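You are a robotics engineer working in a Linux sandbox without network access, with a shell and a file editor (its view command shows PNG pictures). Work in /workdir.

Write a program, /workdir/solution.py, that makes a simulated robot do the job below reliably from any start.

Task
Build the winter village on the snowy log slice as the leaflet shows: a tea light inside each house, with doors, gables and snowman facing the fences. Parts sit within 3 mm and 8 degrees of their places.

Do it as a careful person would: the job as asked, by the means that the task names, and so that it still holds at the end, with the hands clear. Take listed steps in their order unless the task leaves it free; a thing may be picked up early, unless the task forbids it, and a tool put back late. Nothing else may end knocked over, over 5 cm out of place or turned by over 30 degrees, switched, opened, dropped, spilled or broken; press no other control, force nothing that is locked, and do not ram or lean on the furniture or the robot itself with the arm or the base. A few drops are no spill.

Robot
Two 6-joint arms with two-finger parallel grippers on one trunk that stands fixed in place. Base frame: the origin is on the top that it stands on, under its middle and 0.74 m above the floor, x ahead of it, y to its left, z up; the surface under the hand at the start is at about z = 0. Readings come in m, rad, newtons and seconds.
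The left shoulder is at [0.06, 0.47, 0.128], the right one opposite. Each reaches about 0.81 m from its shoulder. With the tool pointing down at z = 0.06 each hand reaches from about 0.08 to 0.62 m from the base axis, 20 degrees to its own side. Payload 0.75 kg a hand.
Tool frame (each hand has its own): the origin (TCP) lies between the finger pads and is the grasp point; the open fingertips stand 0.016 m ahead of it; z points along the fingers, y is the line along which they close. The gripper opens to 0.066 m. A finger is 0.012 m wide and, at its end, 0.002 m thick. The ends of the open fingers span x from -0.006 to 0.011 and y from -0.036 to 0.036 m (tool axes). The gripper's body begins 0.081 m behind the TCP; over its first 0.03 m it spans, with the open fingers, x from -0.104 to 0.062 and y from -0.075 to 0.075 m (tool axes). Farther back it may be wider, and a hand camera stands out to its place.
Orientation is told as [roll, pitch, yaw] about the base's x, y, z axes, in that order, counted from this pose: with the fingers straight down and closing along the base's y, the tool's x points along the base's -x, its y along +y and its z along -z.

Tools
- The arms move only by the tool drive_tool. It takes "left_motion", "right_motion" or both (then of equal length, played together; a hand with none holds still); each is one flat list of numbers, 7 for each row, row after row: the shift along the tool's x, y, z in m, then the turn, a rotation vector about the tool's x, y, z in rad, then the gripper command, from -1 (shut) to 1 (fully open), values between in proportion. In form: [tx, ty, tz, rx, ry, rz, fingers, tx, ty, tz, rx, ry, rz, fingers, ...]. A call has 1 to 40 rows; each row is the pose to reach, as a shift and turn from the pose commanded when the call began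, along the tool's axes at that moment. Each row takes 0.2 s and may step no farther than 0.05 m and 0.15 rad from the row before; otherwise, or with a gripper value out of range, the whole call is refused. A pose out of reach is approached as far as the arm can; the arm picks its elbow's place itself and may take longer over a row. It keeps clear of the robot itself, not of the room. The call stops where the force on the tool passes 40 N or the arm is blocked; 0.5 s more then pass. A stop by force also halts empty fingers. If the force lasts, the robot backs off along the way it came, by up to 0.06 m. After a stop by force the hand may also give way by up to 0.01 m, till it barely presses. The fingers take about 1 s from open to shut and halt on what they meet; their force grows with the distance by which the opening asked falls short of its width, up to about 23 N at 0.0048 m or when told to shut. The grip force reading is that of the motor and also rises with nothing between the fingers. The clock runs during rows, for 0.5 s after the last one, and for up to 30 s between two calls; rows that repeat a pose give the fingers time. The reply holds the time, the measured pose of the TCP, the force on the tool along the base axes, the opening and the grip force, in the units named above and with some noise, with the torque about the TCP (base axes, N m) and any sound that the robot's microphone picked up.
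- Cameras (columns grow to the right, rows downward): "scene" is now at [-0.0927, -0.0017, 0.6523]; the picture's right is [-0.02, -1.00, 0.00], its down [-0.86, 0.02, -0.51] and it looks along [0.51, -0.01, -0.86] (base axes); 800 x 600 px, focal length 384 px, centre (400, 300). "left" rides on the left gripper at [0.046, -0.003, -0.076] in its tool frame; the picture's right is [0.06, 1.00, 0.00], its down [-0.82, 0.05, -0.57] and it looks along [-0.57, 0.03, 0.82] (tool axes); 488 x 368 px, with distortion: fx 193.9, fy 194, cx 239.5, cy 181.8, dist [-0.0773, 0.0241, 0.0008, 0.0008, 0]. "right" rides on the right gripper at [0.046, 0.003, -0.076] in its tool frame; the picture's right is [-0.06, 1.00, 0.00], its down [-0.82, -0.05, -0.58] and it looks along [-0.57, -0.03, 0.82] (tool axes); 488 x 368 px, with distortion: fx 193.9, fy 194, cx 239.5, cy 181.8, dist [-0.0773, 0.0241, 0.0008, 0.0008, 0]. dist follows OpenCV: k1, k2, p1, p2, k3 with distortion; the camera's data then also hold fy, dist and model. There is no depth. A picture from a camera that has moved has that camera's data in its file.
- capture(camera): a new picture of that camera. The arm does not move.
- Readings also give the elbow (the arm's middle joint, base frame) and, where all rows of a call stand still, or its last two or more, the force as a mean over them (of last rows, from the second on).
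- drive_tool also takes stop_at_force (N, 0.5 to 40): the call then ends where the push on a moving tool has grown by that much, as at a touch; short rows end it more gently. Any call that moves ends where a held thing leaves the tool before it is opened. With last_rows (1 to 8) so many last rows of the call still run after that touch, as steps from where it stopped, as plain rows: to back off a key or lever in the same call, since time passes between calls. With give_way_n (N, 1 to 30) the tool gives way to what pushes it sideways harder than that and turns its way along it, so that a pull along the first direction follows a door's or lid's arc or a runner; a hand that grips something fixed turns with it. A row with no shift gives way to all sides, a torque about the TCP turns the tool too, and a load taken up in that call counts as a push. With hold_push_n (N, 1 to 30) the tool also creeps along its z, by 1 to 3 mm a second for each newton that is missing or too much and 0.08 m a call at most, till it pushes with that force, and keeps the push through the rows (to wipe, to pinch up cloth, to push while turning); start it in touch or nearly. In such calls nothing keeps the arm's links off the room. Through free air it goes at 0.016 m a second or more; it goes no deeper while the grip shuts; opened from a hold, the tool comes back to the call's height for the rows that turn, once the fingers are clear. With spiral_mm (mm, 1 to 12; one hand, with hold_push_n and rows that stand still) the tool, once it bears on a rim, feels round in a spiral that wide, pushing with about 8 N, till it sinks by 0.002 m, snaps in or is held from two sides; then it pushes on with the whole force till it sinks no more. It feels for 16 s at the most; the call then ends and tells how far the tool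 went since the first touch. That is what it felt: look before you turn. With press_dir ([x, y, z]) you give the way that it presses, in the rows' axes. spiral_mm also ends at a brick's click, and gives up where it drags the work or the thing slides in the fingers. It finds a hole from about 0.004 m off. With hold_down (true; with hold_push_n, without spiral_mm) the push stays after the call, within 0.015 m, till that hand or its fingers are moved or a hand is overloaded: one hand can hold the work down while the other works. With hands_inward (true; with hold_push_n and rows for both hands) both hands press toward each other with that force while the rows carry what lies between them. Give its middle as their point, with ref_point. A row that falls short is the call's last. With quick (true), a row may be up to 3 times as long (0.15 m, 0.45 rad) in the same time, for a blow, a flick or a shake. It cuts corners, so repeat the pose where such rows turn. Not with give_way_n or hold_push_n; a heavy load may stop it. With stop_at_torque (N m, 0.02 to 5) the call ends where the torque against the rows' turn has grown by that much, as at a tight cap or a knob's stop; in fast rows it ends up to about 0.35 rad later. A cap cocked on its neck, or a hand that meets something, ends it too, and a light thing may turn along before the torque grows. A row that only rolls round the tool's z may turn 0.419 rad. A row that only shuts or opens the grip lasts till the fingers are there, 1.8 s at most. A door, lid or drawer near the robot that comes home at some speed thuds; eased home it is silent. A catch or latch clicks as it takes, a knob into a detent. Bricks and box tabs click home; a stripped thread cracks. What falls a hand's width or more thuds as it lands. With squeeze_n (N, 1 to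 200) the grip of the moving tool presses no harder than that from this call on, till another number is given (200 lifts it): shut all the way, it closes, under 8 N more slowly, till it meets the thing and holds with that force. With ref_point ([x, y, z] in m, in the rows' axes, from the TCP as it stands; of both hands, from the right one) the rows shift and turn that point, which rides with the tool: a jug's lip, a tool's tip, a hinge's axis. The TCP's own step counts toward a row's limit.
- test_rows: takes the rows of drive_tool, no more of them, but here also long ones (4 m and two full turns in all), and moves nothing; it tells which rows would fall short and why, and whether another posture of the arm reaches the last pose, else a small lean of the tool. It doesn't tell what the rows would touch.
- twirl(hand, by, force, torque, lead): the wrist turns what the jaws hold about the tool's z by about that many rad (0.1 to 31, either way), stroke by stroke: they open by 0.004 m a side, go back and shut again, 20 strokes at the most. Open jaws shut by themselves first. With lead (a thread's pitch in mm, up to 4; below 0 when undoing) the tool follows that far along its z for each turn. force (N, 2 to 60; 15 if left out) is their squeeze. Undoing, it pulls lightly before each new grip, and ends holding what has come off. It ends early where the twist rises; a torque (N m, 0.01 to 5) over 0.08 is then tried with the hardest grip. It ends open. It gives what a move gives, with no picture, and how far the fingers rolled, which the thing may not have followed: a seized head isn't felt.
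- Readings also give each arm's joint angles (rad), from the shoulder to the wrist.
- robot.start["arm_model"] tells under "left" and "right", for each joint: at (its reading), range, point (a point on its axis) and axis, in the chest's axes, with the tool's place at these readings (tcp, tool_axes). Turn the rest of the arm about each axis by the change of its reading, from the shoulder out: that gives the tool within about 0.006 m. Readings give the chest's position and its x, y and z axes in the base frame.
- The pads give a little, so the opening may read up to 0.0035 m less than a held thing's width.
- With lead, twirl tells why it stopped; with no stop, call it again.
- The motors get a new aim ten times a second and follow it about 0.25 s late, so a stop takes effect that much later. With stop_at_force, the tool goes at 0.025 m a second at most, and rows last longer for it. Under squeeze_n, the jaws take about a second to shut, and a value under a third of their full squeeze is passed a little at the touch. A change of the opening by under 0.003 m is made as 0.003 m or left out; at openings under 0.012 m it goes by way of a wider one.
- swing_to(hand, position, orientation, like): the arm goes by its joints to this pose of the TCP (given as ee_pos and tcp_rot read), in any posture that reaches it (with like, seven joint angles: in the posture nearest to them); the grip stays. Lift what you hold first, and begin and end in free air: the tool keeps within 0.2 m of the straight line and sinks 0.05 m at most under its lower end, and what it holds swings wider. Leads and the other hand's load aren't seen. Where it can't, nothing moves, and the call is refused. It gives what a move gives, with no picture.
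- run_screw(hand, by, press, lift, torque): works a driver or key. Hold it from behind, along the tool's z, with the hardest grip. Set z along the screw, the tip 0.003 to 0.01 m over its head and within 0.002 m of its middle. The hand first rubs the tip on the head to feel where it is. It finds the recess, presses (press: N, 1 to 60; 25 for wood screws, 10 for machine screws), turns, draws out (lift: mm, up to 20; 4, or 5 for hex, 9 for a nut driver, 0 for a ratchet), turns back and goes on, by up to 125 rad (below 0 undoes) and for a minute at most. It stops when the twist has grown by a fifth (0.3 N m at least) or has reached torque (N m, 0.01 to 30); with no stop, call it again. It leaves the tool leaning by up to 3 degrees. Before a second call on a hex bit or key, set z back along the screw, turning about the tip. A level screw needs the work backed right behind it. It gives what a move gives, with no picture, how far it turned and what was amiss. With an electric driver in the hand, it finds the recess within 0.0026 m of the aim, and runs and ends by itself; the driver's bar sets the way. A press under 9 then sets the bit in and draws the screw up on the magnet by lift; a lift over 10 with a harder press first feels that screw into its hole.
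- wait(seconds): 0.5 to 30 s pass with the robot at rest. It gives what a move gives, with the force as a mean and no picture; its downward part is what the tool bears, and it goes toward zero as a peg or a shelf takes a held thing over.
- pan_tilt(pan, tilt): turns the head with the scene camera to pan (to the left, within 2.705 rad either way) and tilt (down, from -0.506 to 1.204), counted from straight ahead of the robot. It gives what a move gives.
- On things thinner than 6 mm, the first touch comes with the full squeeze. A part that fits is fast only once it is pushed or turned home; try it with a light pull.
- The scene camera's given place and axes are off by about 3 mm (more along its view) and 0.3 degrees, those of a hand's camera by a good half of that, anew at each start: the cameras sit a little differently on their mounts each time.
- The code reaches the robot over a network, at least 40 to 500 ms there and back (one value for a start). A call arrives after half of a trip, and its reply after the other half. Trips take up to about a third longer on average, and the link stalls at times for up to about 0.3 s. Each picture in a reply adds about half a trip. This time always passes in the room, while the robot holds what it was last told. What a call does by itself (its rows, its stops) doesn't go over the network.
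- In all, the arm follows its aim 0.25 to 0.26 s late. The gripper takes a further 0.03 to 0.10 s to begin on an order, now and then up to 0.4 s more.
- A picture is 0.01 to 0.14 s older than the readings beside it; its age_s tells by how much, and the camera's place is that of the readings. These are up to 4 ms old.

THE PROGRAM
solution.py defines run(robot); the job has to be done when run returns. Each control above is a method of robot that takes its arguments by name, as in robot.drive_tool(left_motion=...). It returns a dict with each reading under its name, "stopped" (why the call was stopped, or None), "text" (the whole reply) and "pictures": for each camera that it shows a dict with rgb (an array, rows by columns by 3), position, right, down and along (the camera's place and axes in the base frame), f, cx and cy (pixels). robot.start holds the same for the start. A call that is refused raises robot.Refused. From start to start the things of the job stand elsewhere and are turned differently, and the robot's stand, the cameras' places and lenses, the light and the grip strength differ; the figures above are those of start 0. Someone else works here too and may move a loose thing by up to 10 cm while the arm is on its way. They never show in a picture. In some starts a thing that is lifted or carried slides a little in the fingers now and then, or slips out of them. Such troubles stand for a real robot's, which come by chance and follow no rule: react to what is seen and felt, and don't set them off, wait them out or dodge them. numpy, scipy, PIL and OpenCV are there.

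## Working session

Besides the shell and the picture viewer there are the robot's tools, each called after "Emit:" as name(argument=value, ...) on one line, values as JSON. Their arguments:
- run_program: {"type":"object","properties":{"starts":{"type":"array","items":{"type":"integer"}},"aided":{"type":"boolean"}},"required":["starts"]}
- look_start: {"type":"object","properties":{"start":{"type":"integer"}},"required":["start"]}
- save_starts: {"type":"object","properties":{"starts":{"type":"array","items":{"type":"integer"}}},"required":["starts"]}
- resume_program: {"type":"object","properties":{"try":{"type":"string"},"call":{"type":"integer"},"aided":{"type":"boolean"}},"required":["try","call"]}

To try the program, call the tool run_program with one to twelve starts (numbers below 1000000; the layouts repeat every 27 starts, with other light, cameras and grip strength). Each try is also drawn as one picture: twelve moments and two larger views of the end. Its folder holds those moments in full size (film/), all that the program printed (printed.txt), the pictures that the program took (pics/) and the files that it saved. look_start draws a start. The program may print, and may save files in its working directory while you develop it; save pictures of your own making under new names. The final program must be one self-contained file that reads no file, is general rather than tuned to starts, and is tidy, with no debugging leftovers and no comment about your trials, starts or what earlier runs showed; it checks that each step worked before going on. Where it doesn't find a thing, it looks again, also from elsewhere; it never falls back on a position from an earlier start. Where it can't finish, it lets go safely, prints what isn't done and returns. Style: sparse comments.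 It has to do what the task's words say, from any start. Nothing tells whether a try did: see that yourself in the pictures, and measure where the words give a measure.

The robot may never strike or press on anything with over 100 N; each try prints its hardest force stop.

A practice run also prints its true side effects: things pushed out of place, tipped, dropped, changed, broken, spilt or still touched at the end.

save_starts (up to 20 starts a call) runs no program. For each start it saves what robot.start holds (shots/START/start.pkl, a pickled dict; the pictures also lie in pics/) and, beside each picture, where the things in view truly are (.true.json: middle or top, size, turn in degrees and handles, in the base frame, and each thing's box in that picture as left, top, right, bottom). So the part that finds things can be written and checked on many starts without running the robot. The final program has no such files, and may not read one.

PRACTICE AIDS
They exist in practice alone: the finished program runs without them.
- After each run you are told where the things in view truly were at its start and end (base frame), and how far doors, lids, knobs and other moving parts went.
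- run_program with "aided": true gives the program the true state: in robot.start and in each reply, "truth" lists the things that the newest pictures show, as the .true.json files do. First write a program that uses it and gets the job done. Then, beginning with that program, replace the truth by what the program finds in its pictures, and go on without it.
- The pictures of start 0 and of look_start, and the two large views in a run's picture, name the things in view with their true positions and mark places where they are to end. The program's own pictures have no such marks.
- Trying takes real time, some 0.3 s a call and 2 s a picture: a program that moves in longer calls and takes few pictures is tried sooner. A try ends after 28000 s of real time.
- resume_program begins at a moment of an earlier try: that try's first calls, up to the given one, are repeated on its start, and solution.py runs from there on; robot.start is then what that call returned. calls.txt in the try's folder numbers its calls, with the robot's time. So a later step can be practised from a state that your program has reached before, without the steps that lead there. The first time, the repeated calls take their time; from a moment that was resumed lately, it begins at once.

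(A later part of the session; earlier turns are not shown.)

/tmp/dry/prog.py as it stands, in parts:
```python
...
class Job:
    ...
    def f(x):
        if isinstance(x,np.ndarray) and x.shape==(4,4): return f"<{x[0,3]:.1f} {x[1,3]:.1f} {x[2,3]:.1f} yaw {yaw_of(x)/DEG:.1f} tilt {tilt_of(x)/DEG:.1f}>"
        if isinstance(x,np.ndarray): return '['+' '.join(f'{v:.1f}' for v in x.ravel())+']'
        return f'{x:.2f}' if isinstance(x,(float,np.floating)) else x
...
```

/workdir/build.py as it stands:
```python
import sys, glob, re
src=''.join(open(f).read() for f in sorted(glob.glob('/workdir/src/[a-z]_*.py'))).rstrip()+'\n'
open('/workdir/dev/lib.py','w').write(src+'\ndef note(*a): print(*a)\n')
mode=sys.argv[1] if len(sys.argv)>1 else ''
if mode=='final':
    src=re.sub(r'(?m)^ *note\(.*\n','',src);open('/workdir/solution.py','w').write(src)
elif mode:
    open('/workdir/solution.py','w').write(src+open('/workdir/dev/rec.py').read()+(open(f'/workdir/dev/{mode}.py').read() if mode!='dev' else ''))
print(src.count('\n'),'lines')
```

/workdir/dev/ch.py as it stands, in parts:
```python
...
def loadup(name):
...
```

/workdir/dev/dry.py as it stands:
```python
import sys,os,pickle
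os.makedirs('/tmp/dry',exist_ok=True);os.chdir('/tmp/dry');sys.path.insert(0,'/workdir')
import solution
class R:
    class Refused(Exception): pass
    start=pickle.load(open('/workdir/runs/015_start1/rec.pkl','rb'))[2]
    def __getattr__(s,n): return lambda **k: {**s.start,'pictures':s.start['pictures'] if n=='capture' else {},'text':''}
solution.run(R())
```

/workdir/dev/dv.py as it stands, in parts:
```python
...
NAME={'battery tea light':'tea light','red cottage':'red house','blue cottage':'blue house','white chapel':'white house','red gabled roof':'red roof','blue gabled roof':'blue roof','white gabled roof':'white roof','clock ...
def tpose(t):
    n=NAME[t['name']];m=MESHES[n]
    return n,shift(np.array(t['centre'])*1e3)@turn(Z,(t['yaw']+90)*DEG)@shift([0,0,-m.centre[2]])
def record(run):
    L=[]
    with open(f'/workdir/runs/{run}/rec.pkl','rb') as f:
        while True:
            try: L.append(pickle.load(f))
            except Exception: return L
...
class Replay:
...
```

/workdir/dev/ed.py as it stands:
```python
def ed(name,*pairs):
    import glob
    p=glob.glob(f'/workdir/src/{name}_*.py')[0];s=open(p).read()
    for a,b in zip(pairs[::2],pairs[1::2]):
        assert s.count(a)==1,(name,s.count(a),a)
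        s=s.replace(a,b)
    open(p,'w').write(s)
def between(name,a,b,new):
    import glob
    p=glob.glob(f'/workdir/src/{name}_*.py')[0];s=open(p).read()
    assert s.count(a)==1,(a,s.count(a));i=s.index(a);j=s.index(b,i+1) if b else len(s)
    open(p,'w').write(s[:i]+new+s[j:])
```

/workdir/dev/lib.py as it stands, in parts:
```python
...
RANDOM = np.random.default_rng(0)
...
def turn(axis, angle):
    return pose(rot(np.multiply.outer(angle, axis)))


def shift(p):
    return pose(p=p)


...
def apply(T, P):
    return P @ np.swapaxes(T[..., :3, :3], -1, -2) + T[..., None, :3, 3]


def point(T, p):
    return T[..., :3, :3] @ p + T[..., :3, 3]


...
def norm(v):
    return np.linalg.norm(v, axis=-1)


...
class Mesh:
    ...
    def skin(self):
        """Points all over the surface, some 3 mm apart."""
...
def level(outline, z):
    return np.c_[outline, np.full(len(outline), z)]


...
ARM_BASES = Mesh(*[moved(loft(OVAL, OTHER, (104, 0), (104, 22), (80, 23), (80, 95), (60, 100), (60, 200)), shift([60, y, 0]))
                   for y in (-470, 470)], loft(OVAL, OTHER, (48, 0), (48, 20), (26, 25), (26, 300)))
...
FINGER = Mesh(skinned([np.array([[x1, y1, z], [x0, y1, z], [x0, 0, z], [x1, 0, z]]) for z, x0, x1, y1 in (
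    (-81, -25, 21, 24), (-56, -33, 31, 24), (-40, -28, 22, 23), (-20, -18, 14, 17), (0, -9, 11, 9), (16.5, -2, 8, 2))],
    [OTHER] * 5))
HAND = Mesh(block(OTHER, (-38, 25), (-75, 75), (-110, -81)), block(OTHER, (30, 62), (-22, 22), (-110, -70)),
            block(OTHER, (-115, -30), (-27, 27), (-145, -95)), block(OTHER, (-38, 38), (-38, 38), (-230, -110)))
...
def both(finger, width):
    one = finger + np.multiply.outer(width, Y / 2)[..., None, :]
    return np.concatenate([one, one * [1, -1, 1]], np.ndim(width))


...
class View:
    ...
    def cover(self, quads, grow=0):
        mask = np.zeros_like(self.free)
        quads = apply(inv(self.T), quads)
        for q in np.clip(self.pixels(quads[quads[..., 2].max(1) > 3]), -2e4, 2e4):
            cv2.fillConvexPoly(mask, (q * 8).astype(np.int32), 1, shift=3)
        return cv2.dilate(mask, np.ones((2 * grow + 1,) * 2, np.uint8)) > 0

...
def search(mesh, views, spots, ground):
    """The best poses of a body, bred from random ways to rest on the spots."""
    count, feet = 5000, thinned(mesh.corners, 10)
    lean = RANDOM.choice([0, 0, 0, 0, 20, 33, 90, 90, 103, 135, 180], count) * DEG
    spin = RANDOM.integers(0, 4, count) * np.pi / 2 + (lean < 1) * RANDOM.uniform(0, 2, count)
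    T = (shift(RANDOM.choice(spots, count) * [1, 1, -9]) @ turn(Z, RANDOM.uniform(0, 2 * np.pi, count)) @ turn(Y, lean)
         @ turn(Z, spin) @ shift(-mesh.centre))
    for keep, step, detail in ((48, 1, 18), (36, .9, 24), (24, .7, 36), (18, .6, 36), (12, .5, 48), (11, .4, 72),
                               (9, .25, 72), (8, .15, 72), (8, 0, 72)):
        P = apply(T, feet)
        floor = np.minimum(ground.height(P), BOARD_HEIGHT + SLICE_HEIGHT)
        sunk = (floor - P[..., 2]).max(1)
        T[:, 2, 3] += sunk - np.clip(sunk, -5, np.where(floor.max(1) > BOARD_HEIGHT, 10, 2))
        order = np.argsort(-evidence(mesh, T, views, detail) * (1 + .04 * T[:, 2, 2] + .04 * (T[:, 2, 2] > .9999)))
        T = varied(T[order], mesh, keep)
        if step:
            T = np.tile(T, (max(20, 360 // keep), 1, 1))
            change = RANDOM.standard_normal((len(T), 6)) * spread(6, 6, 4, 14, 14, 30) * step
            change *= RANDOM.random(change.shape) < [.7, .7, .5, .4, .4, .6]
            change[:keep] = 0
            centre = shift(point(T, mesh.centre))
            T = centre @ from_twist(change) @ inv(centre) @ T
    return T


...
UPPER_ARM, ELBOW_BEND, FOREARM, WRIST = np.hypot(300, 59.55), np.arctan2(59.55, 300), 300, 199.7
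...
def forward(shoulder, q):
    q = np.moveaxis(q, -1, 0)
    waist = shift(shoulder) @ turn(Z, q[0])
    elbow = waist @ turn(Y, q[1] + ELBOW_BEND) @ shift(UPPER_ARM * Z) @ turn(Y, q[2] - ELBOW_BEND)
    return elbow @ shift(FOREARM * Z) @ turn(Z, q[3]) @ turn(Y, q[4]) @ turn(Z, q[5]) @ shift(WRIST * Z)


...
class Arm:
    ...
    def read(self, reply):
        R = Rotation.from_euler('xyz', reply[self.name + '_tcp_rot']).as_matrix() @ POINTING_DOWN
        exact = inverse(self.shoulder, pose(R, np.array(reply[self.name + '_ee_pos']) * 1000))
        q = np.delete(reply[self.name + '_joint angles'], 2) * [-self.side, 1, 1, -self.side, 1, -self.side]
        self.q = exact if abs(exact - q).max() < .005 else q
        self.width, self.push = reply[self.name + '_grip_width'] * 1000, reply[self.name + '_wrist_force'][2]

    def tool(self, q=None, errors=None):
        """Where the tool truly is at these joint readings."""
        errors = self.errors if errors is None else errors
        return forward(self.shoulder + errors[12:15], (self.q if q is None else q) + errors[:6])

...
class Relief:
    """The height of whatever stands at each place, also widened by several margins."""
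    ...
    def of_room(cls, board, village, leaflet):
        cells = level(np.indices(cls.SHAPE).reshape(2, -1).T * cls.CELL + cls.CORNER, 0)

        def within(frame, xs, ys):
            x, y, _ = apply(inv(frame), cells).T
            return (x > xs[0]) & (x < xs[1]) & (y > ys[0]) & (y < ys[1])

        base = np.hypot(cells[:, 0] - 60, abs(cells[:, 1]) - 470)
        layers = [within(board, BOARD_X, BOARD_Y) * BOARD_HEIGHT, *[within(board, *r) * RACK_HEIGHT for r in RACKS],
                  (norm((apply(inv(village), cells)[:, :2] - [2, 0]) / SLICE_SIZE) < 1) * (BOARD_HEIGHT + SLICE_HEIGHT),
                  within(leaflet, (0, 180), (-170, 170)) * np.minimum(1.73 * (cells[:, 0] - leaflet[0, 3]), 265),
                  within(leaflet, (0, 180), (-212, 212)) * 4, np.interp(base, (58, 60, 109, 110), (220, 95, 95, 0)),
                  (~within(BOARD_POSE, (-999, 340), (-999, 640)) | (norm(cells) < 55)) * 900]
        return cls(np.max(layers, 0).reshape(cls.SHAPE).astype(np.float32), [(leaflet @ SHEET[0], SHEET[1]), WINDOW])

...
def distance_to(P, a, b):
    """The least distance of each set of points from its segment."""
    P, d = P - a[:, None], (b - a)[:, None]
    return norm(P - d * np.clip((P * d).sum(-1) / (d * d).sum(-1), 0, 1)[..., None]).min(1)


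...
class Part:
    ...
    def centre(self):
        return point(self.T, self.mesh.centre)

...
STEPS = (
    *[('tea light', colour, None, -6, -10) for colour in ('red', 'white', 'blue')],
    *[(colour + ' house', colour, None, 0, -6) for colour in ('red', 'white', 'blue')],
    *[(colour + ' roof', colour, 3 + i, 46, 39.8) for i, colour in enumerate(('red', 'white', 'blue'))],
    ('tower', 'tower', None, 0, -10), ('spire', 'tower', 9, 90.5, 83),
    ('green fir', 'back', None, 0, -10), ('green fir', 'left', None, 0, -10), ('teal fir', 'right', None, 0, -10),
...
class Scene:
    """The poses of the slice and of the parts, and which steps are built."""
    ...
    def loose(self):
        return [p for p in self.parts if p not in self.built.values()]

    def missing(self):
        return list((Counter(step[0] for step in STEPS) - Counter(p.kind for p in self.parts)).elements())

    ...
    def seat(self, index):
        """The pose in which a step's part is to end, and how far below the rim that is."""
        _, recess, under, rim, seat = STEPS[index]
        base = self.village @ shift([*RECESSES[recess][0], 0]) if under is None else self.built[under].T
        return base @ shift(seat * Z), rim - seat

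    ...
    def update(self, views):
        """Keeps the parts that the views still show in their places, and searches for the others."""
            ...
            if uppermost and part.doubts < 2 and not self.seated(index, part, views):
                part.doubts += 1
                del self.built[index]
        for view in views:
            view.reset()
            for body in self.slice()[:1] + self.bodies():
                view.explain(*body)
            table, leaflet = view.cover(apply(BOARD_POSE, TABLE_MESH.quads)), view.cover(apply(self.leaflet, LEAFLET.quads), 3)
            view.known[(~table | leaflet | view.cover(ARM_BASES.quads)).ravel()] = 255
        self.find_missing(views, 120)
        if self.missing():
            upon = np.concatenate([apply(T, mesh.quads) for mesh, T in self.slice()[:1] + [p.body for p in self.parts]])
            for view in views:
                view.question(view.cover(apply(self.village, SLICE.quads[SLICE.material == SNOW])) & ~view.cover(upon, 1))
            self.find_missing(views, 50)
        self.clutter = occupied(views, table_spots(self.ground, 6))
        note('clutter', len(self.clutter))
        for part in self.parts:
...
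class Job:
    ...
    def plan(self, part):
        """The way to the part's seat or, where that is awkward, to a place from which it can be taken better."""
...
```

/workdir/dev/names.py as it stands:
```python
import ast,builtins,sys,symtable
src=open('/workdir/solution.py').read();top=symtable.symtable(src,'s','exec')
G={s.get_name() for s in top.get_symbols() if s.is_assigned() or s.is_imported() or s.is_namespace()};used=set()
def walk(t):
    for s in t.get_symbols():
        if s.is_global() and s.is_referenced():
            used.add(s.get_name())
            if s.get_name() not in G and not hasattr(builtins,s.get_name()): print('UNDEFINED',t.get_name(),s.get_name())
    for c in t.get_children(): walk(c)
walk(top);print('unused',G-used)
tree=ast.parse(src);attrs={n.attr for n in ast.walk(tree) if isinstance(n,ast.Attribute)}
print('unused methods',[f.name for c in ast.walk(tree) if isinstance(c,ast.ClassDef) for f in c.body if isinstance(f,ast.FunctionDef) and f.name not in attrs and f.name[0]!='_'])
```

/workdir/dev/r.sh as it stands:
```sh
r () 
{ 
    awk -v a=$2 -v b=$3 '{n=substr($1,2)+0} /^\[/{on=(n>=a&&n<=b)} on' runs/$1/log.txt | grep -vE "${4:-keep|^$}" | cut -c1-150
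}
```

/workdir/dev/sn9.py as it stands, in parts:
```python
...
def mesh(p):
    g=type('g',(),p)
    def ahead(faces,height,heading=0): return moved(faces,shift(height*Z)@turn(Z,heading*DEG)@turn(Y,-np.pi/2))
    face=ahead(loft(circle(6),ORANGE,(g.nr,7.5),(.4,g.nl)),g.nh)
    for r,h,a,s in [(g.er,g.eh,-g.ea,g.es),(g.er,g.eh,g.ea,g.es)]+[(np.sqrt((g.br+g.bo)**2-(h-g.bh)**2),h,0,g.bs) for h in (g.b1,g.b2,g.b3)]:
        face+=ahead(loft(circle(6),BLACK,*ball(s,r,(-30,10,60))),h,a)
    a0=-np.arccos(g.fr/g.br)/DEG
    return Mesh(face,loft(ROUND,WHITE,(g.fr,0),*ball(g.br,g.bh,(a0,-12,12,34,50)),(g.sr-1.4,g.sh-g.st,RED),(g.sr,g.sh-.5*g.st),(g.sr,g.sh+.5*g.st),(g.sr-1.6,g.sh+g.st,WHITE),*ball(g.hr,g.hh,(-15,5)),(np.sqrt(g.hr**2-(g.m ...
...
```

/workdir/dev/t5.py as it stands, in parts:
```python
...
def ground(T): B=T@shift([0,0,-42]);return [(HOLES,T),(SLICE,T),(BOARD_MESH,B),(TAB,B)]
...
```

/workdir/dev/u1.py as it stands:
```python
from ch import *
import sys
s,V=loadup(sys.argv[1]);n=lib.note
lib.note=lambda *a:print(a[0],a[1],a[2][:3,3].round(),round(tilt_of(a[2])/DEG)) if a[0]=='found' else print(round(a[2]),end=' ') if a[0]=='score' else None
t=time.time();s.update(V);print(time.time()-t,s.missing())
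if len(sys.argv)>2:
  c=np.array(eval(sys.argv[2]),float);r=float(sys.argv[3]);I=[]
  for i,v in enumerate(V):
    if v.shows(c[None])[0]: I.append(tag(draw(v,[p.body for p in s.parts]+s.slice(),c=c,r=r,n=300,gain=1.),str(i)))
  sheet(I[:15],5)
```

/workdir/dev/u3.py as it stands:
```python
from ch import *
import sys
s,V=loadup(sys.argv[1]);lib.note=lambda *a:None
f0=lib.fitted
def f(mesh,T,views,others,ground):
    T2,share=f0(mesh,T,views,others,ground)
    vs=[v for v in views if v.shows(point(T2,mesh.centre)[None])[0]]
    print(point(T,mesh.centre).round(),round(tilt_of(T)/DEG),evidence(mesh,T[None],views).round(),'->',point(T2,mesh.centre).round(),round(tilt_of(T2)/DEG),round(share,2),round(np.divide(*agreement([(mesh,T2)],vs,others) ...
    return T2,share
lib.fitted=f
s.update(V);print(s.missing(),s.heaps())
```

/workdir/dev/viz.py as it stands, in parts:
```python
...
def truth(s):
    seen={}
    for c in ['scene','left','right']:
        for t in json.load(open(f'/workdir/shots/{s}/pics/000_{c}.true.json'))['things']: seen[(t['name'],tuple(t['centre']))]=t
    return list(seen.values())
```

```bash
cd /workdir && ls cache/up; cat dev/b2.py; cat > dev/u5.py <<'EOF'
# finder on stored later surveys: which kinds stay missing
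from ch import *
import sys
lib.note=lambda *a:None
names=sorted(f.split('/')[-1][:-4] for f in glob.glob('/workdir/cache/up/*.pkl'))
names=[n for n in names if any(a in n for a in sys.argv[3:]) or len(sys.argv)<4]
for n in names[int(sys.argv[1])::2]:
    out=[]
    for rep in range(int(sys.argv[2])):
        lib.RANDOM=np.random.default_rng(rep);s,V=loadup(n);old=list(s.parts);s.update(V)
        out.append(' '.join(f'{p.kind}{p.centre.round().astype(int).tolist()}' for p in s.parts if p not in old and (rep==0))+' MISS'*bool(s.missing())+str(s.missing() or ''))
    print(n,*out,sep=' | ',flush=True)
EOF
time dev/two u5.py 2 026
```

```text
023.103.230.pkl
023.103.505.pkl
023.103.524.pkl
023.103.565.pkl
023.103.584.pkl
023.103.635.pkl
023.103.734.pkl
023.103.753.pkl
023.103.785.pkl
023.103.818.pkl
023.105.605.pkl
023.105.718.pkl
023.105.754.pkl
023.105.851.pkl
026.117.194.pkl
026.117.312.pkl
026.117.326.pkl
026.117.354.pkl
026.117.360.pkl
026.146.127.pkl
026.146.361.pkl
026.146.439.pkl
026.146.484.pkl
026.146.877.pkl
026.146.903.pkl
026.146.959.pkl
# finder benchmark on stored surveys
from ch import *
import sys,os,lib
SC=[];lib.note=lambda *a:SC.append((round(a[2]),a[1])) if a[0]=="score" else None
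runs=sorted(os.path.basename(f)[:-4] for f in glob.glob('/workdir/cache/sv/*.pkl'))
runs=runs[int(sys.argv[1])::2] if sys.argv[1] in '01' else sys.argv[1:]
os.makedirs('/workdir/cache/found',exist_ok=True)
for run in runs:
    s,V,d=loadsv(run);t=time.time();s.update(V);t=time.time()-t
    TR=[(NAME[t['name']],np.array(t['centre'])*1e3,t['tilt']) for t in truth(int(run.split('start')[1])%27) if t['name'] in NAME]
    out=[];used=set()
    for k,c,tl in TR:
        P=[p for p in s.parts if p.kind==k and norm(p.centre-c)<12]
        if not P: out.append(f'MISS {k} {c.round()}')
        else:
            used.add(P[0]);a=tilt_of(P[0].T)/DEG
            if k.endswith('house'): a=min(a,180-a)
            if norm(P[0].centre-c)>5 or abs(a-tl)>8: out.append(f'off {k} {(P[0].centre-c).round()} tilt {a:.0f}/{tl}')
    out+=[f"EXTRA {p.kind} {p.centre.round()}" for p in s.parts if p not in used and p.kind not in ("fence","lamp","snowman")]+[str(sorted(SC)[:2])];SC.clear()
    print(run,len(TR),len(s.parts),round(t),'s clutter',len(s.clutter),'; '.join(out),flush=True)
    pickle.dump([(p.kind,p.T) for p in s.parts],open(f'/workdir/cache/found/{run}.pkl','wb'))
026.117.194 | white house[403, 301, 35] | 
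026.117.326 |  MISS['red roof'] |  MISS['red roof']
026.117.360 | red roof[493, -183, 36] | 
026.146.361 | blue roof[373, -204, 32] | 
026.146.484 | tower[462, 63, 24] | 
026.146.903 | fence[211, -256, 29] fence[210, -345, 29] snowman[98, -190, 13] MISS['lamp'] |  MISS['lamp']
026.117.312 |  MISS['red roof'] |  MISS['red roof']
026.117.354 |  MISS['red roof'] |  MISS['red roof']
026.146.127 | tea light[102, 270, 18] | 
026.146.439 | tower[462, 141, 26] | 
026.146.877 | snowman[98, -190, 13] fence[210, -255, 29] fence[210, -345, 29] MISS['lamp'] |  MISS['lamp']
026.146.959 | fence[211, -255, 29] fence[210, -345, 29] snowman[97, -190, 14] MISS['lamp'] |  MISS['lamp']
real	1m43.323s
user	3m9.095s
sys	0m2.523s
```

```bash
cd /workdir && cat > /tmp/e.py <<'EOF'
from ed import *
ed('c', """@ turn(Z, spin) @ shift(-mesh.centre))""","""@ turn(Z, spin) @ shift(-mesh.centre * RANDOM.uniform(.3, 1.7, (count, 1))))""")
EOF
dev/py /tmp/e.py; python build.py; dev/two u5.py 3 146.877 146.9; dev/py u3.py 026.117.326 | head -20;  dev/py u1.py 026.117.326 "[493,-183,36]" 60
```

```text
2005 lines
026.146.877 | fence[210, -255, 29] snowman[98, -191, 14] fence[210, -345, 29] lamp[313, -240, 28] |  | 
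026.146.959 | lamp[313, -241, 28] fence[211, -255, 29] snowman[97, -191, 13] fence[210, -345, 29] |  | 
026.146.903 | fence[211, -256, 29] fence[210, -345, 29] lamp[313, -240, 29] snowman[98, -190, 14] |  | 
[366.  -2.  51.] 9 [2396.] -> [371.  -3.  52.] 15 -0.0 0.19 [1488.]
[362. -19.  52.] 0 [2203.] -> [363. -24.  46.] 15 -0.14 0.09 [1226.]
[361. -28.  59.] 15 [1846.] -> [361. -31.  62.] 0 0.13 0.08 [376.]
[385. -16.  49.] 10 [1350.] -> [381. -15.  46.] 6 -0.19 0.12 [1355.]
[363.  -1.  62.] 49 [1083.] -> [367.  -4.  54.] 66 -0.01 0.17 [423.]
[364. -28.  62.] 39 [908.] -> [363. -31.  69.] 44 0.09 0.13 [-356.]
[338. -19.  61.] 28 [807.] -> [341. -14.  65.] 28 0.11 0.14 [266.]
[386. -23.  52.] 0 [496.] -> [385. -23.  49.] 12 -0.07 0.12 [362.]
[354.  29.  52.] 9 [863.] -> [354.  28.  48.] 25 -0.07 0.16 [526.]
[353.   4.  53.] 4 [790.] -> [350.   3.  52.] 10 -0.04 0.07 [-731.]
[355.   4.  52.] 0 [517.] -> [353.   6.  49.] 16 -0.12 0.06 [-890.]
[345.  30.  52.] 0 [478.] -> [343.  36.  45.] 10 -0.1 0.18 [431.]
[361. -27.  52.] 0 [278.] -> [364. -26.  48.] 5 -0.06 0.1 [136.]
[362. -27.  52.] 1 [248.] -> [365. -26.  47.] 2 -0.11 0.08 [484.]
['red roof'] [array([ 325., -135.,   48.])]
7.927625417709351 ['red roof']
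```

View /workdir/pics/ov.jpg

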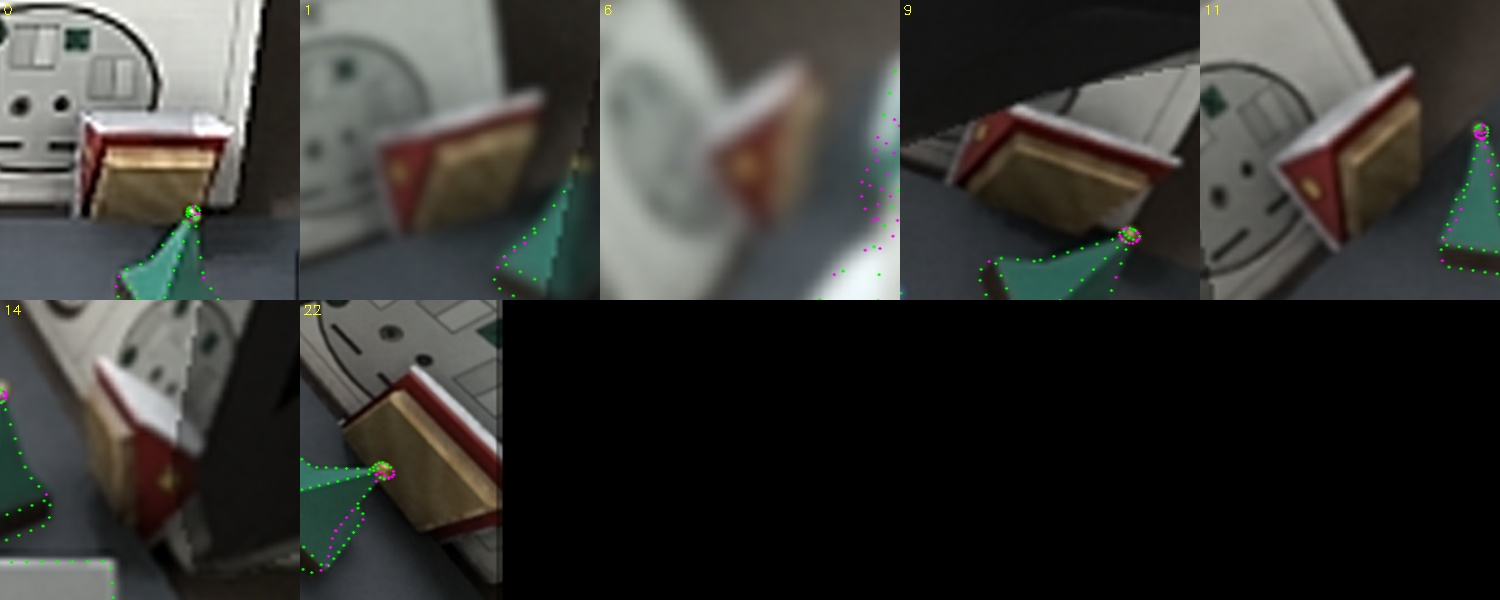

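```bash
cd /workdir && cat > /tmp/e.py <<'EOF'
from ed import *
ed('g', """            view.known[(~table | leaflet | view.cover(ARM_BASES.quads)).ravel()] = 255
""","""            drab = view.colours[[RED, BLUE, YELLOW, WOOD, RUST, GREEN]].max(0) < 255
            view.known[(~table | view.cover(ARM_BASES.quads)).ravel() | leaflet.ravel() & drab] = 255
""")
EOF
dev/py /tmp/e.py; python build.py; dev/two u5.py 1 026.117 023; ls cache/sv | wc -l; time timeout 550 dev/two b2.py | cut -c1-150
```

```text
2006 lines
023.103.230 | blue house[328, 320, 41]
023.103.524 | red roof[272, -8, 62]
023.103.584 | red roof[272, -7, 62]
023.103.734 | green fir[347, 19, 56] red roof[272, -7, 62]
023.103.785 | red roof[272, -7, 62]
023.105.605 | snowman[140, -208, 15]
023.105.754 | fence[236, -273, 19]
026.117.194 | white house[403, 301, 35]
026.117.326 | red roof[493, -183, 36]
026.117.360 | red roof[493, -183, 36]
023.103.505 | red house[304, 55, 66] red roof[273, -7, 62]
023.103.565 | green fir[351, 38, 56] red roof[272, -7, 62]
023.103.635 | red roof[272, -7, 62]
023.103.753 | red roof[272, -7, 62]
023.103.818 | red roof[272, -7, 62]
023.105.718 | 
023.105.851 | 
026.117.312 | red roof[493, -183, 37]
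026.117.354 | red roof[493, -182, 36]
25
019_start10 15 18 17 s clutter 441 [(217, 'lamp'), (536, 'fence')]
019_start17 15 18 16 s clutter 222 [(260, 'green fir'), (414, 'lamp')]
019_start4 15 18 15 s clutter 170 [(317, 'lamp'), (776, 'fence')]
019_start6 15 18 17 s clutter 323 [(413, 'lamp'), (575, 'fence')]
020_start54 15 18 17 s clutter 243 [(306, 'lamp'), (483, 'snowman')]
020_start56 15 18 15 s clutter 206 [(439, 'lamp'), (675, 'fence')]
020_start58 15 18 16 s clutter 222 [(254, 'lamp'), (541, 'fence')]
020_start60 15 18 17 s clutter 318 [(315, 'lamp'), (532, 'fence')]
020_start62 15 18 14 s clutter 200 [(409, 'lamp'), (586, 'fence')]
021_start67 15 18 17 s clutter 232 [(251, 'lamp'), (342, 'fence')]
021_start69 15 18 16 s clutter 225 [(230, 'lamp'), (443, 'snowman')]
021_start72 15 18 17 s clutter 178 [(280, 'lamp'), (555, 'snowman')]
021_start74 15 18 17 s clutter 321 [(352, 'lamp'), (495, 'fence')]
019_start11 15 18 17 s clutter 205 EXTRA red roof [ 502. -405.   27.]; [(371, 'lamp'), (642, 'fence')]
019_start23 15 18 15 s clutter 207 [(262, 'lamp'), (391, 'snowman')]
019_start5 15 18 17 s clutter 187 [(306, 'lamp'), (524, 'fence')]
019_start9 15 18 15 s clutter 309 [(392, 'lamp'), (479, 'snowman')]
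020_start55 15 18 14 s clutter 232 [(235, 'lamp'), (406, 'fence')]
020_start57 15 18 16 s clutter 157 [(298, 'lamp'), (442, 'fence')]
020_start59 15 18 16 s clutter 215 [(260, 'lamp'), (455, 'fence')]
020_start61 15 18 18 s clutter 328 [(219, 'lamp'), (436, 'fence')]
021_start66 15 18 16 s clutter 505 [(432, 'lamp'), (653, 'fence')]
021_start68 15 18 14 s clutter 251 [(297, 'lamp'), (478, 'fence')]
021_start70 15 18 16 s clutter 282 [(202, 'lamp'), (432, 'snowman')]
021_start73 15 18 15 s clutter 426 [(431, 'lamp'), (682, 'fence')]
real	3m37.677s
user	6m46.532s
sys	0m2.817s
```

```bash
cd /workdir && source dev/r.sh; r 026_start111 84 175 "settle|lower|keep|SEATED|village|clutter|^$|^\[[0-9]+\] $" | head -30; r 026_start143 700 800 "settle|lower|keep|SEATED|village|^$|^\[[0-9]+\] $" | head -20
```

```text
[84] PLAN 2 tea light 5.92 True left 47.00 49.00 <199.6 418.2 30.3 yaw 119.3 tilt 22.5> <346.4 -92.0 62.8 yaw -60.0 tilt 22.4>
[86] look tea light [-0.8 0.8 0.3 0.0 -0.0 -0.0] 0.69 0.69 71.75
[88] look tea light [-0.0 -0.3 0.1 0.0 -0.0 -0.6] 0.63 0.63 83.13
Setback: a pose is out of reach
[127] PLAN 2 tea light 7.74 True left 47.00 49.00 <198.5 410.6 26.4 yaw -91.3 tilt 37.5> <348.8 -85.6 58.1 yaw 75.0 tilt 37.5>
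Setback: no free way for the hand
[161] PLAN 2 tea light 8.19 True left 57.00 49.00 <199.6 415.3 30.0 yaw 103.6 tilt 37.5> <342.9 -92.1 61.7 yaw -30.1 tilt 37.5>
[163] look tea light [-0.6 0.9 0.2 0.0 0.0 0.1] 0.61 0.61 72.47
[165] look tea light [0.3 0.1 0.0 0.0 -0.0 -0.3] 0.52 0.52 85.91
Setback: a pose is out of reach
[729] clutter 324
[749] clutter 350
Setback: the snowman is not to be seen
[781] score snowman 510.99
[781] found snowman <337.2 -43.9 58.7 yaw 129.5 tilt 98.8>
[781] clutter 278
[781] PLAN 15 snowman 30.05 False right 26.60 32.60 <287.8 -65.7 65.0 yaw 39.1 tilt 58.0> <404.6 -495.4 52.0 yaw -75.0 tilt 45.0>
[783] look snowman [0.6 1.4 0.3 0.3 -1.3 -0.1] 0.58 0.58 173.07
[785] look snowman [0.0 0.0 0.3 0.2 -0.1 -0.2] 0.60 0.60 185.71
[791] grip snowman [0.8 -0.0 0.1 0.1 0.4 0.2] 17.60 18.60
[793] hold snowman [-0.5 0.0 -0.2 -0.8 -0.4 -1.6] 0.55 [-0.4 0.0 -0.7 -0.8 -0.3 -1.7] 0.55 new
[793] PLAN 15 snowman 13.12 False right 18.60 32.60 <284.8 -56.7 86.2 yaw 38.9 tilt 59.6> <404.7 -495.5 51.6 yaw -76.3 tilt 45.0>
[795] hold snowman [-1.2 0.3 -0.1 -0.0 0.8 0.1] 0.33 [-1.3 0.6 0.3 0.3 8.8 -3.2] 0.56 new
[795] SLID
```

```bash
cd /workdir && cat > /tmp/q.py <<'EOF'
from ch import *
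L=record('026_start111')
for i in (84,86,88,89,161,163,165,166):
    n,k,r,dt=L[i]
    if n=='drive_tool': print(i,len(k.get('left_motion',[]))//7,r['left_joint angles'],r['left_ee_pos'],r['stopped'],[l for l in r['text'].split('\n') if 'reach' in l or 'short' in l])
print(L[0][2]['arm_model']['left']['joints'] if 'joints' in L[0][2]['arm_model']['left'] else L[0][2]['arm_model']['left'])
EOF
dev/py /tmp/q.py | cut -c1-900; grep -c "out of reach" runs/02*/log.txt | grep -v ":0"
```

```text
84 31 [0.606, -0.278, 0.0, 2.48, -0.253, 1.307, 2.704] [0.2103, 0.425, 0.0745] None []
86 4 [0.621, -0.215, 0.0, 2.531, -0.262, 1.201, 2.747] [0.2064, 0.4243, 0.0491] None []
88 4 [0.621, -0.213, 0.0, 2.531, -0.262, 1.199, 2.747] [0.2065, 0.4241, 0.0485] None ["left hand out of reach, approached as far as the arm can: row 1 (row 1: the arm would meet the robot's body; short by 0.005 m and 0.0 rad)"]
89 10 [0.621, -0.321, 0.0, 2.447, -0.248, 1.412, 2.7] [0.2045, 0.4261, 0.0944] None []
161 19 [0.819, -0.124, 0.0, 2.424, -0.403, 1.442, 2.724] [0.2145, 0.4185, 0.0801] None []
163 5 [0.819, -0.051, 0.0, 2.473, -0.403, 1.325, 2.751] [0.2112, 0.4199, 0.0508] None []
165 4 [0.819, -0.035, 0.0, 2.477, -0.407, 1.311, 2.756] [0.211, 0.4202, 0.0472] None ["left hand out of reach, approached as far as the arm can: row 2 (row 2: the arm would meet the robot's body; short by 0.006 m and 0.0 rad)"]
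166 10 [0.819, -0.159, 0.0, 2.417, -0.398, 1.508, 2.691] [0.2097, 0.4231, 0.0932] None []
{'at': [0.26808, -0.02478, 0.0, 1.44443, 0.00262, 1.73172, 0.26861], 'range': [[-3.05433, 3.05433], [-1.81514, 1.22173], [0.0, 0.0], [0.03491, 3.10669], [-3.05433, 3.05433], [-1.8326, 2.19911], [-3.05433, 3.05433]], 'point': [[0.06, 0.47, -0.048], [0.06, 0.47, 0.0], [0.06, 0.47, 0.0], [0.1102, 0.4562, 0.3014], [0.3009, 0.4038, 0.3316], [0.3962, 0.3776, 0.3466], [0.3952, 0.3776, 0.2419]], 'axis': [[0.0, 0.0, -1.0], [0.265, 0.9643, 0.0], [0.0, 0.0, 0.0], [0.265, 0.9643, 0.0], [-0.9533, 0.2619, -0.1507], [0.2654, 0.9641, -0.0026], [0.0101, 0.0, 1.0]], 'slides': [False, False, False, False, False, False, False], 'tcp': [0.3943, 0.3776, 0.1469], 'tool_axes': [[-1.0, -0.0007, 0.0093], [-0.0007, 1.0, 0.0], [-0.0093, 0.0, -1.0]]}
runs/025_start111/log.txt:1
runs/026_start111/log.txt:2
```

```bash
cd /workdir && cat > /tmp/q.py <<'EOF'
from ch import *
import os
def geo(a):
    T=forward(a.shoulder,a.q);P=apply(T,HAND.skin[HAND.skin[:,2]>-150])-a.shoulder*[1,1,0];r=norm(P[:,:2]);
    P=apply(turn(Z,-a.q[0]),P);i=r.argmin();elbow=point(turn(Y,a.q[1]+ELBOW_BEND),UPPER_ARM*Z)
    return r[i].round(),P[i].round(),distance_to((P-[0,0,128.1])[None],np.zeros((1,3)),elbow[None]).round()
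rows=[]
for f in sorted(glob.glob('/workdir/runs/02[2-6]*/rec.pkl')):
    run=f.split('/')[-2];R=Replay(run);A=[Arm(R,'left'),Arm(R,'right')];best=None
    for i,(n,k,r,dt) in enumerate(R.L):
        if n=='drive_tool' and not isinstance(r,str):
            a=A['right_motion' in k];a.read(r)
            if 'out of reach' in r['text']: print('FAIL',run,i,geo(a),a.q,r['text'].split('(row')[1][:60])
            elif norm(a.tool()[:2,3]-a.shoulder[:2])<220: rows.append((*geo(a),run,i,a.q))
for r in sorted(rows,key=lambda r:r[0])[:24]: print(*r)
EOF
dev/py /tmp/q.py | cut -c1-200
```

```text
FAIL 025_start111 91 (np.float64(107.0), array([107.,  -4., 136.]), array([106.])) [-0.74 -0.13  2.51  0.35  1.25 -2.72]  2: the arm would meet the robot's body; short by 0.008 m an
FAIL 026_start111 88 (np.float64(93.0), array([ 75.,  54., 182.]), array([93.])) [-0.62 -0.21  2.53  0.26  1.2  -2.75]  1: the arm would meet the robot's body; short by 0.005 m an
FAIL 026_start111 165 (np.float64(114.0), array([114.,   1., 133.]), array([111.])) [-0.82 -0.04  2.48  0.41  1.31 -2.76]  2: the arm would meet the robot's body; short by 0.006 m an
1.0 [ -0.  -1. 359.] [151.] 024_start109 592 [ 0.37 -1.03  2.13  0.06  1.69 -2.16]
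6.0 [  6.   2. 380.] [159.] 026_start117 314 [ 0.3  -0.94  2.05 -0.03  1.77 -1.95]
19.0 [  9. -16. 243.] [79.] 024_start109 590 [ 0.62 -0.91  2.46  0.09  1.44  2.65]
60.0 [ 58. -15. 257.] [105.] 026_start115 996 [ 0.55 -0.74  2.46 -0.57  1.55  1.79]
60.0 [ 60.  -8. 248.] [114.] 026_start117 312 [ 0.41 -0.74  2.38  0.13  1.5   1.75]
61.0 [ 39. -47. 270.] [126.] 026_start115 978 [ 1.69 -0.88  2.48 -0.63  1.43  1.44]
68.0 [ 68.  -7. 161.] [66.] 022_start97 91 [-1.29 -0.15  2.55  0.23  1.18  2.57]
68.0 [ 68.  -7. 160.] [66.] 022_start97 92 [-1.29 -0.14  2.55  0.23  1.18  2.57]
68.0 [ 68.  -7. 159.] [66.] 022_start97 93 [-1.29 -0.13  2.55  0.23  1.17  2.57]
68.0 [ 67.   6. 307.] [136.] 026_start115 1009 [ 0.28 -1.03  2.48  0.09  1.11 -0.1 ]
73.0 [ 71. -19. 145.] [74.] 024_start119 100 [-1.32 -0.22  2.57  0.25  1.07  2.42]
73.0 [ 71. -19. 143.] [73.] 024_start119 101 [-1.32 -0.22  2.57  0.25  1.07  2.42]
73.0 [ 71. -19. 143.] [73.] 024_start119 102 [-1.32 -0.22  2.57  0.25  1.06  2.41]
73.0 [ 71. -19. 143.] [73.] 024_start119 103 [-1.32 -0.22  2.57  0.25  1.06  2.41]
73.0 [ 70. -17. 144.] [73.] 024_start119 104 [-1.31 -0.23  2.57  0.25  1.06  2.43]
74.0 [ 73. -13. 182.] [73.] 022_start97 94 [-1.33 -0.19  2.51  0.21  1.29  2.56]
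74.0 [ 72. -17. 144.] [74.] 024_start119 99 [-1.31 -0.22  2.57  0.25  1.06  2.43]
74.0 [ 71. -23. 143.] [75.] 025_start146 116 [-1.29 -0.23  2.57  0.23  1.06  2.42]
75.0 [ 72. -21. 161.] [77.] 024_start119 96 [-1.36 -0.29  2.54  0.24  1.14  2.42]
75.0 [ 72. -21. 159.] [78.] 024_start119 97 [-1.36 -0.28  2.54  0.24  1.13  2.41]
75.0 [ 70. -25. 158.] [77.] 025_start146 110 [-1.34 -0.3   2.55  0.24  1.13  2.39]
75.0 [ 71. -25. 157.] [78.] 025_start146 111 [-1.34 -0.3   2.55  0.24  1.12  2.39]
75.0 [ 71. -25. 157.] [77.] 025_start146 112 [-1.33 -0.31  2.56  0.24  1.12  2.39]
75.0 [ 72. -23. 144.] [76.] 025_start146 114 [-1.29 -0.24  2.57  0.23  1.06  2.41]
```

```bash
cd /workdir && cat > /tmp/q.py <<'EOF'
from ch import *
import os
def geo(a,q=None):
    T=forward(a.shoulder,a.q);P=apply(T,np.r_[HAND.skin,both(FINGER.skin,a.width)])-a.shoulder*[1,1,0];r=norm(P[:,:2]);
    return np.array([np.min(r[P[:,2]<z],initial=999) for z in (30,60,80,100,110,120,130,140,160)]).round()
rows=[]
for f in sorted(glob.glob('/workdir/runs/0[12]*/rec.pkl')):
    run=f.split('/')[-2];R=Replay(run);A=[Arm(R,'left'),Arm(R,'right')];best=None
    for i,(n,k,r,dt) in enumerate(R.L):
        if n=='drive_tool' and not isinstance(r,str):
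            a=A['right_motion' in k];a.read(r)
            if 'out of reach' in r['text']: print('FAIL',run,i,geo(a),a.q,r['text'].split('(row')[1][:50])
            elif norm(a.tool()[:2,3]-a.shoulder[:2])<220: rows.append((geo(a),run,i,a.q))
seen=set()
for c in (1,3,5,7):
  n=0
  for r in sorted(rows,key=lambda r:r[0][c]):
    if r[1] not in seen: print(*r);seen.add(r[1]);n+=1
    if n>2: break
EOF
dev/py /tmp/q.py | cut -c1-200
```

```text
FAIL 012_start3 87 [999. 129. 121. 113. 110. 107. 106. 105.  91.] [-0.76 -0.36  2.55  0.37  1.25 -2.45]  1: the arm would meet the robot's body; short by 
FAIL 012_start3 88 [999. 129. 121. 113. 110. 107. 106. 105.  89.] [-0.76 -0.36  2.55  0.37  1.25 -2.45]  1: the arm would meet the robot's body; short by 
FAIL 012_start3 89 [999. 128. 121. 113. 110. 107. 106. 105.  89.] [-0.76 -0.36  2.55  0.37  1.25 -2.45]  1: the arm would meet the robot's body; short by 
FAIL 012_start3 91 [999. 128. 120. 113. 110. 107. 106. 105.  89.] [-0.76 -0.36  2.55  0.37  1.25 -2.45]  1: the arm would meet the robot's body; short by 
FAIL 012_start3 92 [999. 128. 120. 113. 110. 107. 106. 105.  89.] [-0.76 -0.36  2.55  0.37  1.25 -2.45]  1: the arm would meet the robot's body; short by 
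FAIL 012_start3 93 [999. 128. 120. 113. 110. 107. 106. 105.  89.] [-0.76 -0.36  2.55  0.37  1.25 -2.45]  1: the arm would meet the robot's body; short by 
FAIL 012_start3 94 [999. 128. 120. 113. 110. 107. 106. 105.  89.] [-0.76 -0.36  2.55  0.37  1.25 -2.45]  1: the arm would meet the robot's body; short by 
FAIL 012_start3 95 [999. 128. 120. 113. 110. 107. 106. 105.  89.] [-0.76 -0.36  2.55  0.37  1.25 -2.45]  1: the arm would meet the robot's body; short by 
FAIL 012_start3 106 [999. 999. 999. 999. 999. 999. 999. 999. 537.] [-1.    0.95  0.27 -0.13  1.96 -1.37]  17: the arm is stretched; short by 0.009 m and 0.
FAIL 018_start3 90 [132. 124. 121. 119. 119. 112. 111. 111. 111.] [-0.82 -0.12  2.53  0.41  1.2   0.47]  2: the arm would meet the robot's body; short by 
FAIL 025_start111 91 [133. 122. 119. 115. 115. 115. 115. 107. 107.] [-0.74 -0.13  2.51  0.35  1.25 -2.72]  2: the arm would meet the robot's body; short by 
FAIL 026_start111 88 [135. 122. 117. 114. 114. 114. 114. 107. 107.] [-0.62 -0.21  2.53  0.26  1.2  -2.75]  1: the arm would meet the robot's body; short by 
FAIL 026_start111 165 [130. 121. 118. 117. 117. 117. 117. 114. 114.] [-0.82 -0.04  2.48  0.41  1.31 -2.76]  2: the arm would meet the robot's body; short by 
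[159. 119. 119. 118. 118. 118. 118. 118. 118.] 024_start108 90 [-1.41 -0.13  2.48  0.15  1.28 -2.79]
[124. 119. 116. 116. 116. 116. 116. 116. 101.] 024_start131 98 [-0.78 -0.14  2.53 -0.2   1.16  2.78]
[127. 120. 118. 117. 117. 114. 110. 110. 110.] 017_start3 97 [-0.72 -0.08  2.51  0.34  1.21 -2.75]
[999. 129. 120. 113. 109. 107. 105. 104.  92.] 012_start3 85 [-0.76 -0.37  2.55  0.37  1.26 -2.44]
[135. 122. 118. 114. 114. 114. 114. 107. 107.] 026_start111 86 [-0.62 -0.21  2.53  0.26  1.2  -2.75]
[999. 123. 118. 115. 115. 115. 115. 107. 107.] 025_start111 88 [-0.74 -0.13  2.5   0.35  1.28 -2.72]
[159. 150. 141. 129.  95.  94.  93.  92.  91.] 026_start113 66 [-0.49 -0.53  2.73  0.05  0.83 -0.15]
[159. 151. 140. 130.  96.  95.  94.  93.  92.] 019_start5 65 [-0.48 -0.52  2.72  0.02  0.84  0.01]
[137. 123. 118. 117. 117.  96.  95.  95.  95.] 025_start118 93 [-1.1  -0.33  2.64  0.42  1.02 -2.14]
[153. 144. 137. 133. 132. 132. 104.  79.  74.] 019_start11 92 [-1.31 -0.21  2.57  0.25  1.06  2.42]
[152. 142. 135. 130. 128. 128. 106.  80.  73.] 024_start119 102 [-1.32 -0.22  2.57  0.25  1.06  2.41]
[151. 142. 134. 130. 129. 129. 112.  84.  74.] 025_start146 116 [-1.29 -0.23  2.57  0.23  1.06  2.42]
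```

```bash
cd /workdir && grep "PLAN 2" runs/02[56]_start111/log.txt | cut -c1-150; cat > /tmp/q.py <<'EOF'
from ch import *
import os
lib.note=lambda *a:None
j=Job(Replay('015_start1'))
def geo(a,T,w):
    P=apply(T,np.r_[HAND.skin,both(FINGER.skin,w)])-a.shoulder*[1,1,0];r=norm(P[:,:2]);
    return np.array([np.min(r[P[:,2]<z],initial=999) for z in (60,80,100)]).round()
for L in range(27):
    TR=[tpose(t) for t in truth(L) if t['name'] in NAME]
    for k,T in TR:
        r=np.hypot(T[0,3]-60,abs(T[1,3])-470)
        if r<175:
            out=[]
            for R in (109,115,120):
                s=Scene();h=s.ground.heights;c=level(np.indices(h.shape).reshape(2,-1).T*1.5+Relief.CORNER,0);b=np.hypot(c[:,0]-60,abs(c[:,1])-470).reshape(h.shape);h[(b<R)&(h<95)]=95
                s.parts=[Part(*a) for a in TR];p=[p for p in s.parts if p.T is T][0];p.oriented=True;j.scene=s;p.step=[i for i,st in enumerate(STEPS) if st[0]==k][-1]
                for i in range(p.step):
                    c=[q for q in s.loose() if q.kind==STEPS[i][0] and q is not p]
                    q=c[0] if c else Part(STEPS[i][0],T);q.T=s.seat(i)[0];s.built[i]=q
                pl=j.plan(p);out.append(f'{pl.cost:.1f} {pl.final} {geo(pl.arm,T@pl.grasp,pl.opening)}' if pl.arm else 'NONE')
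            print(L,k,round(r),*out,sep=' | ')
EOF
dev/py /tmp/q.py | cut -c1-200
```

```text
runs/025_start111/log.txt:[86] PLAN 2 tea light 6.06 True left 47.00 49.00 <199.9 416.7 30.1 yaw 107.0 tilt 30.0> <344.8 -91.1 61.8 yaw -45.1 tilt 29.
runs/025_start111/log.txt:[130] PLAN 2 tea light 6.12 True left 57.00 49.00 <203.9 415.3 28.7 yaw -41.0 tilt 22.5> <341.6 -89.2 60.2 yaw 135.0 tilt 22
runs/025_start111/log.txt:[142] PLAN 2 tea light 4.64 True left 34.80 48.80 <200.6 412.8 53.6 yaw -41.3 tilt 23.9> <340.3 -87.5 60.3 yaw 135.0 tilt 22
runs/026_start111/log.txt:[84] PLAN 2 tea light 5.92 True left 47.00 49.00 <199.6 418.2 30.3 yaw 119.3 tilt 22.5> <346.4 -92.0 62.8 yaw -60.0 tilt 22.
runs/026_start111/log.txt:[127] PLAN 2 tea light 7.74 True left 47.00 49.00 <198.5 410.6 26.4 yaw -91.3 tilt 37.5> <348.8 -85.6 58.1 yaw 75.0 tilt 37.
runs/026_start111/log.txt:[161] PLAN 2 tea light 8.19 True left 57.00 49.00 <199.6 415.3 30.0 yaw 103.6 tilt 37.5> <342.9 -92.1 61.7 yaw -30.1 tilt 37
runs/026_start111/log.txt:[200] PLAN 2 tea light 6.78 True left 57.00 49.00 <204.0 414.9 28.7 yaw -46.3 tilt 22.5> <342.1 -89.1 60.1 yaw 134.9 tilt 22
runs/026_start111/log.txt:[209] PLAN 2 tea light 4.78 True left 34.80 48.80 <201.0 414.2 54.4 yaw -46.3 tilt 22.6> <342.0 -88.4 60.1 yaw 135.1 tilt 22
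0 | tea light | 139 | 5.8 True [133. 133. 133.] | 5.8 True [133. 133. 133.] | 5.8 True [133. 133. 133.]
1 | tea light | 164 | 4.7 True [124. 119. 119.] | 4.9 True [132. 129. 129.] | 5.0 True [132. 129. 129.]
3 | tea light | 148 | 5.8 True [118. 114. 114.] | 8.1 True [119. 119. 119.] | 9.7 True [122. 122. 122.]
5 | tea light | 164 | 4.7 True [127. 121. 119.] | 4.9 True [134. 131. 129.] | 5.0 True [134. 131. 129.]
8 | tea light | 150 | 5.4 True [126. 124. 122.] | 5.7 True [128. 126. 124.] | 5.8 True [139. 139. 139.]
10 | tea light | 170 | 4.6 True [132. 127. 124.] | 4.7 True [135. 130. 128.] | 4.7 True [135. 130. 128.]
11 | tea light | 164 | 4.7 True [127. 122. 121.] | 5.0 True [135. 132. 131.] | 5.1 True [135. 132. 131.]
13 | tea light | 153 | 5.1 True [124. 121. 120.] | 5.4 True [124. 121. 120.] | 5.9 True [131. 130. 128.]
15 | tea light | 150 | 5.6 True [116. 113. 113.] | 5.8 True [132. 132. 132.] | 5.8 True [132. 132. 132.]
16 | tea light | 139 | 5.8 True [125. 125. 125.] | 5.9 True [125. 125. 125.] | 6.1 True [133. 133. 133.]
20 | tea light | 163 | 4.7 True [126. 121. 119.] | 4.9 True [134. 131. 129.] | 5.0 True [134. 131. 129.]
21 | tea light | 170 | 4.6 True [128. 123. 122.] | 4.7 True [136. 132. 131.] | 4.8 True [136. 132. 131.]
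22 | tea light | 168 | 4.6 True [130. 125. 122.] | 4.8 True [137. 133. 131.] | 4.8 True [137. 133. 131.]
23 | tea light | 154 | 4.9 True [121. 117. 117.] | 5.7 True [125. 124. 124.] | 6.0 True [125. 124. 124.]
24 | tea light | 172 | 4.6 True [132. 127. 124.] | 4.7 True [132. 127. 124.] | 4.7 True [140. 135. 133.]
25 | tea light | 158 | 5.0 True [126. 122. 122.] | 5.3 True [126. 122. 122.] | 5.8 True [130. 129. 129.]
26 | tea light | 175 | 4.5 True [130. 124. 122.] | 4.6 True [134. 128. 127.] | 4.7 True [134. 128. 127.]
```

```bash
cd /workdir && cat > /tmp/e.py <<'EOF'
from ed import *
ed('e', "(58, 60, 109, 110)","(58, 60, 114, 115)")
EOF
dev/py /tmp/e.py; python build.py x3 && python dev/names.py; timeout 100 python dev/dry.py | tail -5; cat dev/x3.py; df -h /workdir | tail -1
```

```text
2006 lines
unused {'HOLE', 'run'}
unused methods []
Not done: the fence (right slot).
END calls 181 wall 50 in calls 0


PATIENCE=3
_LIMIT=5400
/dev/vda        252G   18G   64G  23% /
```

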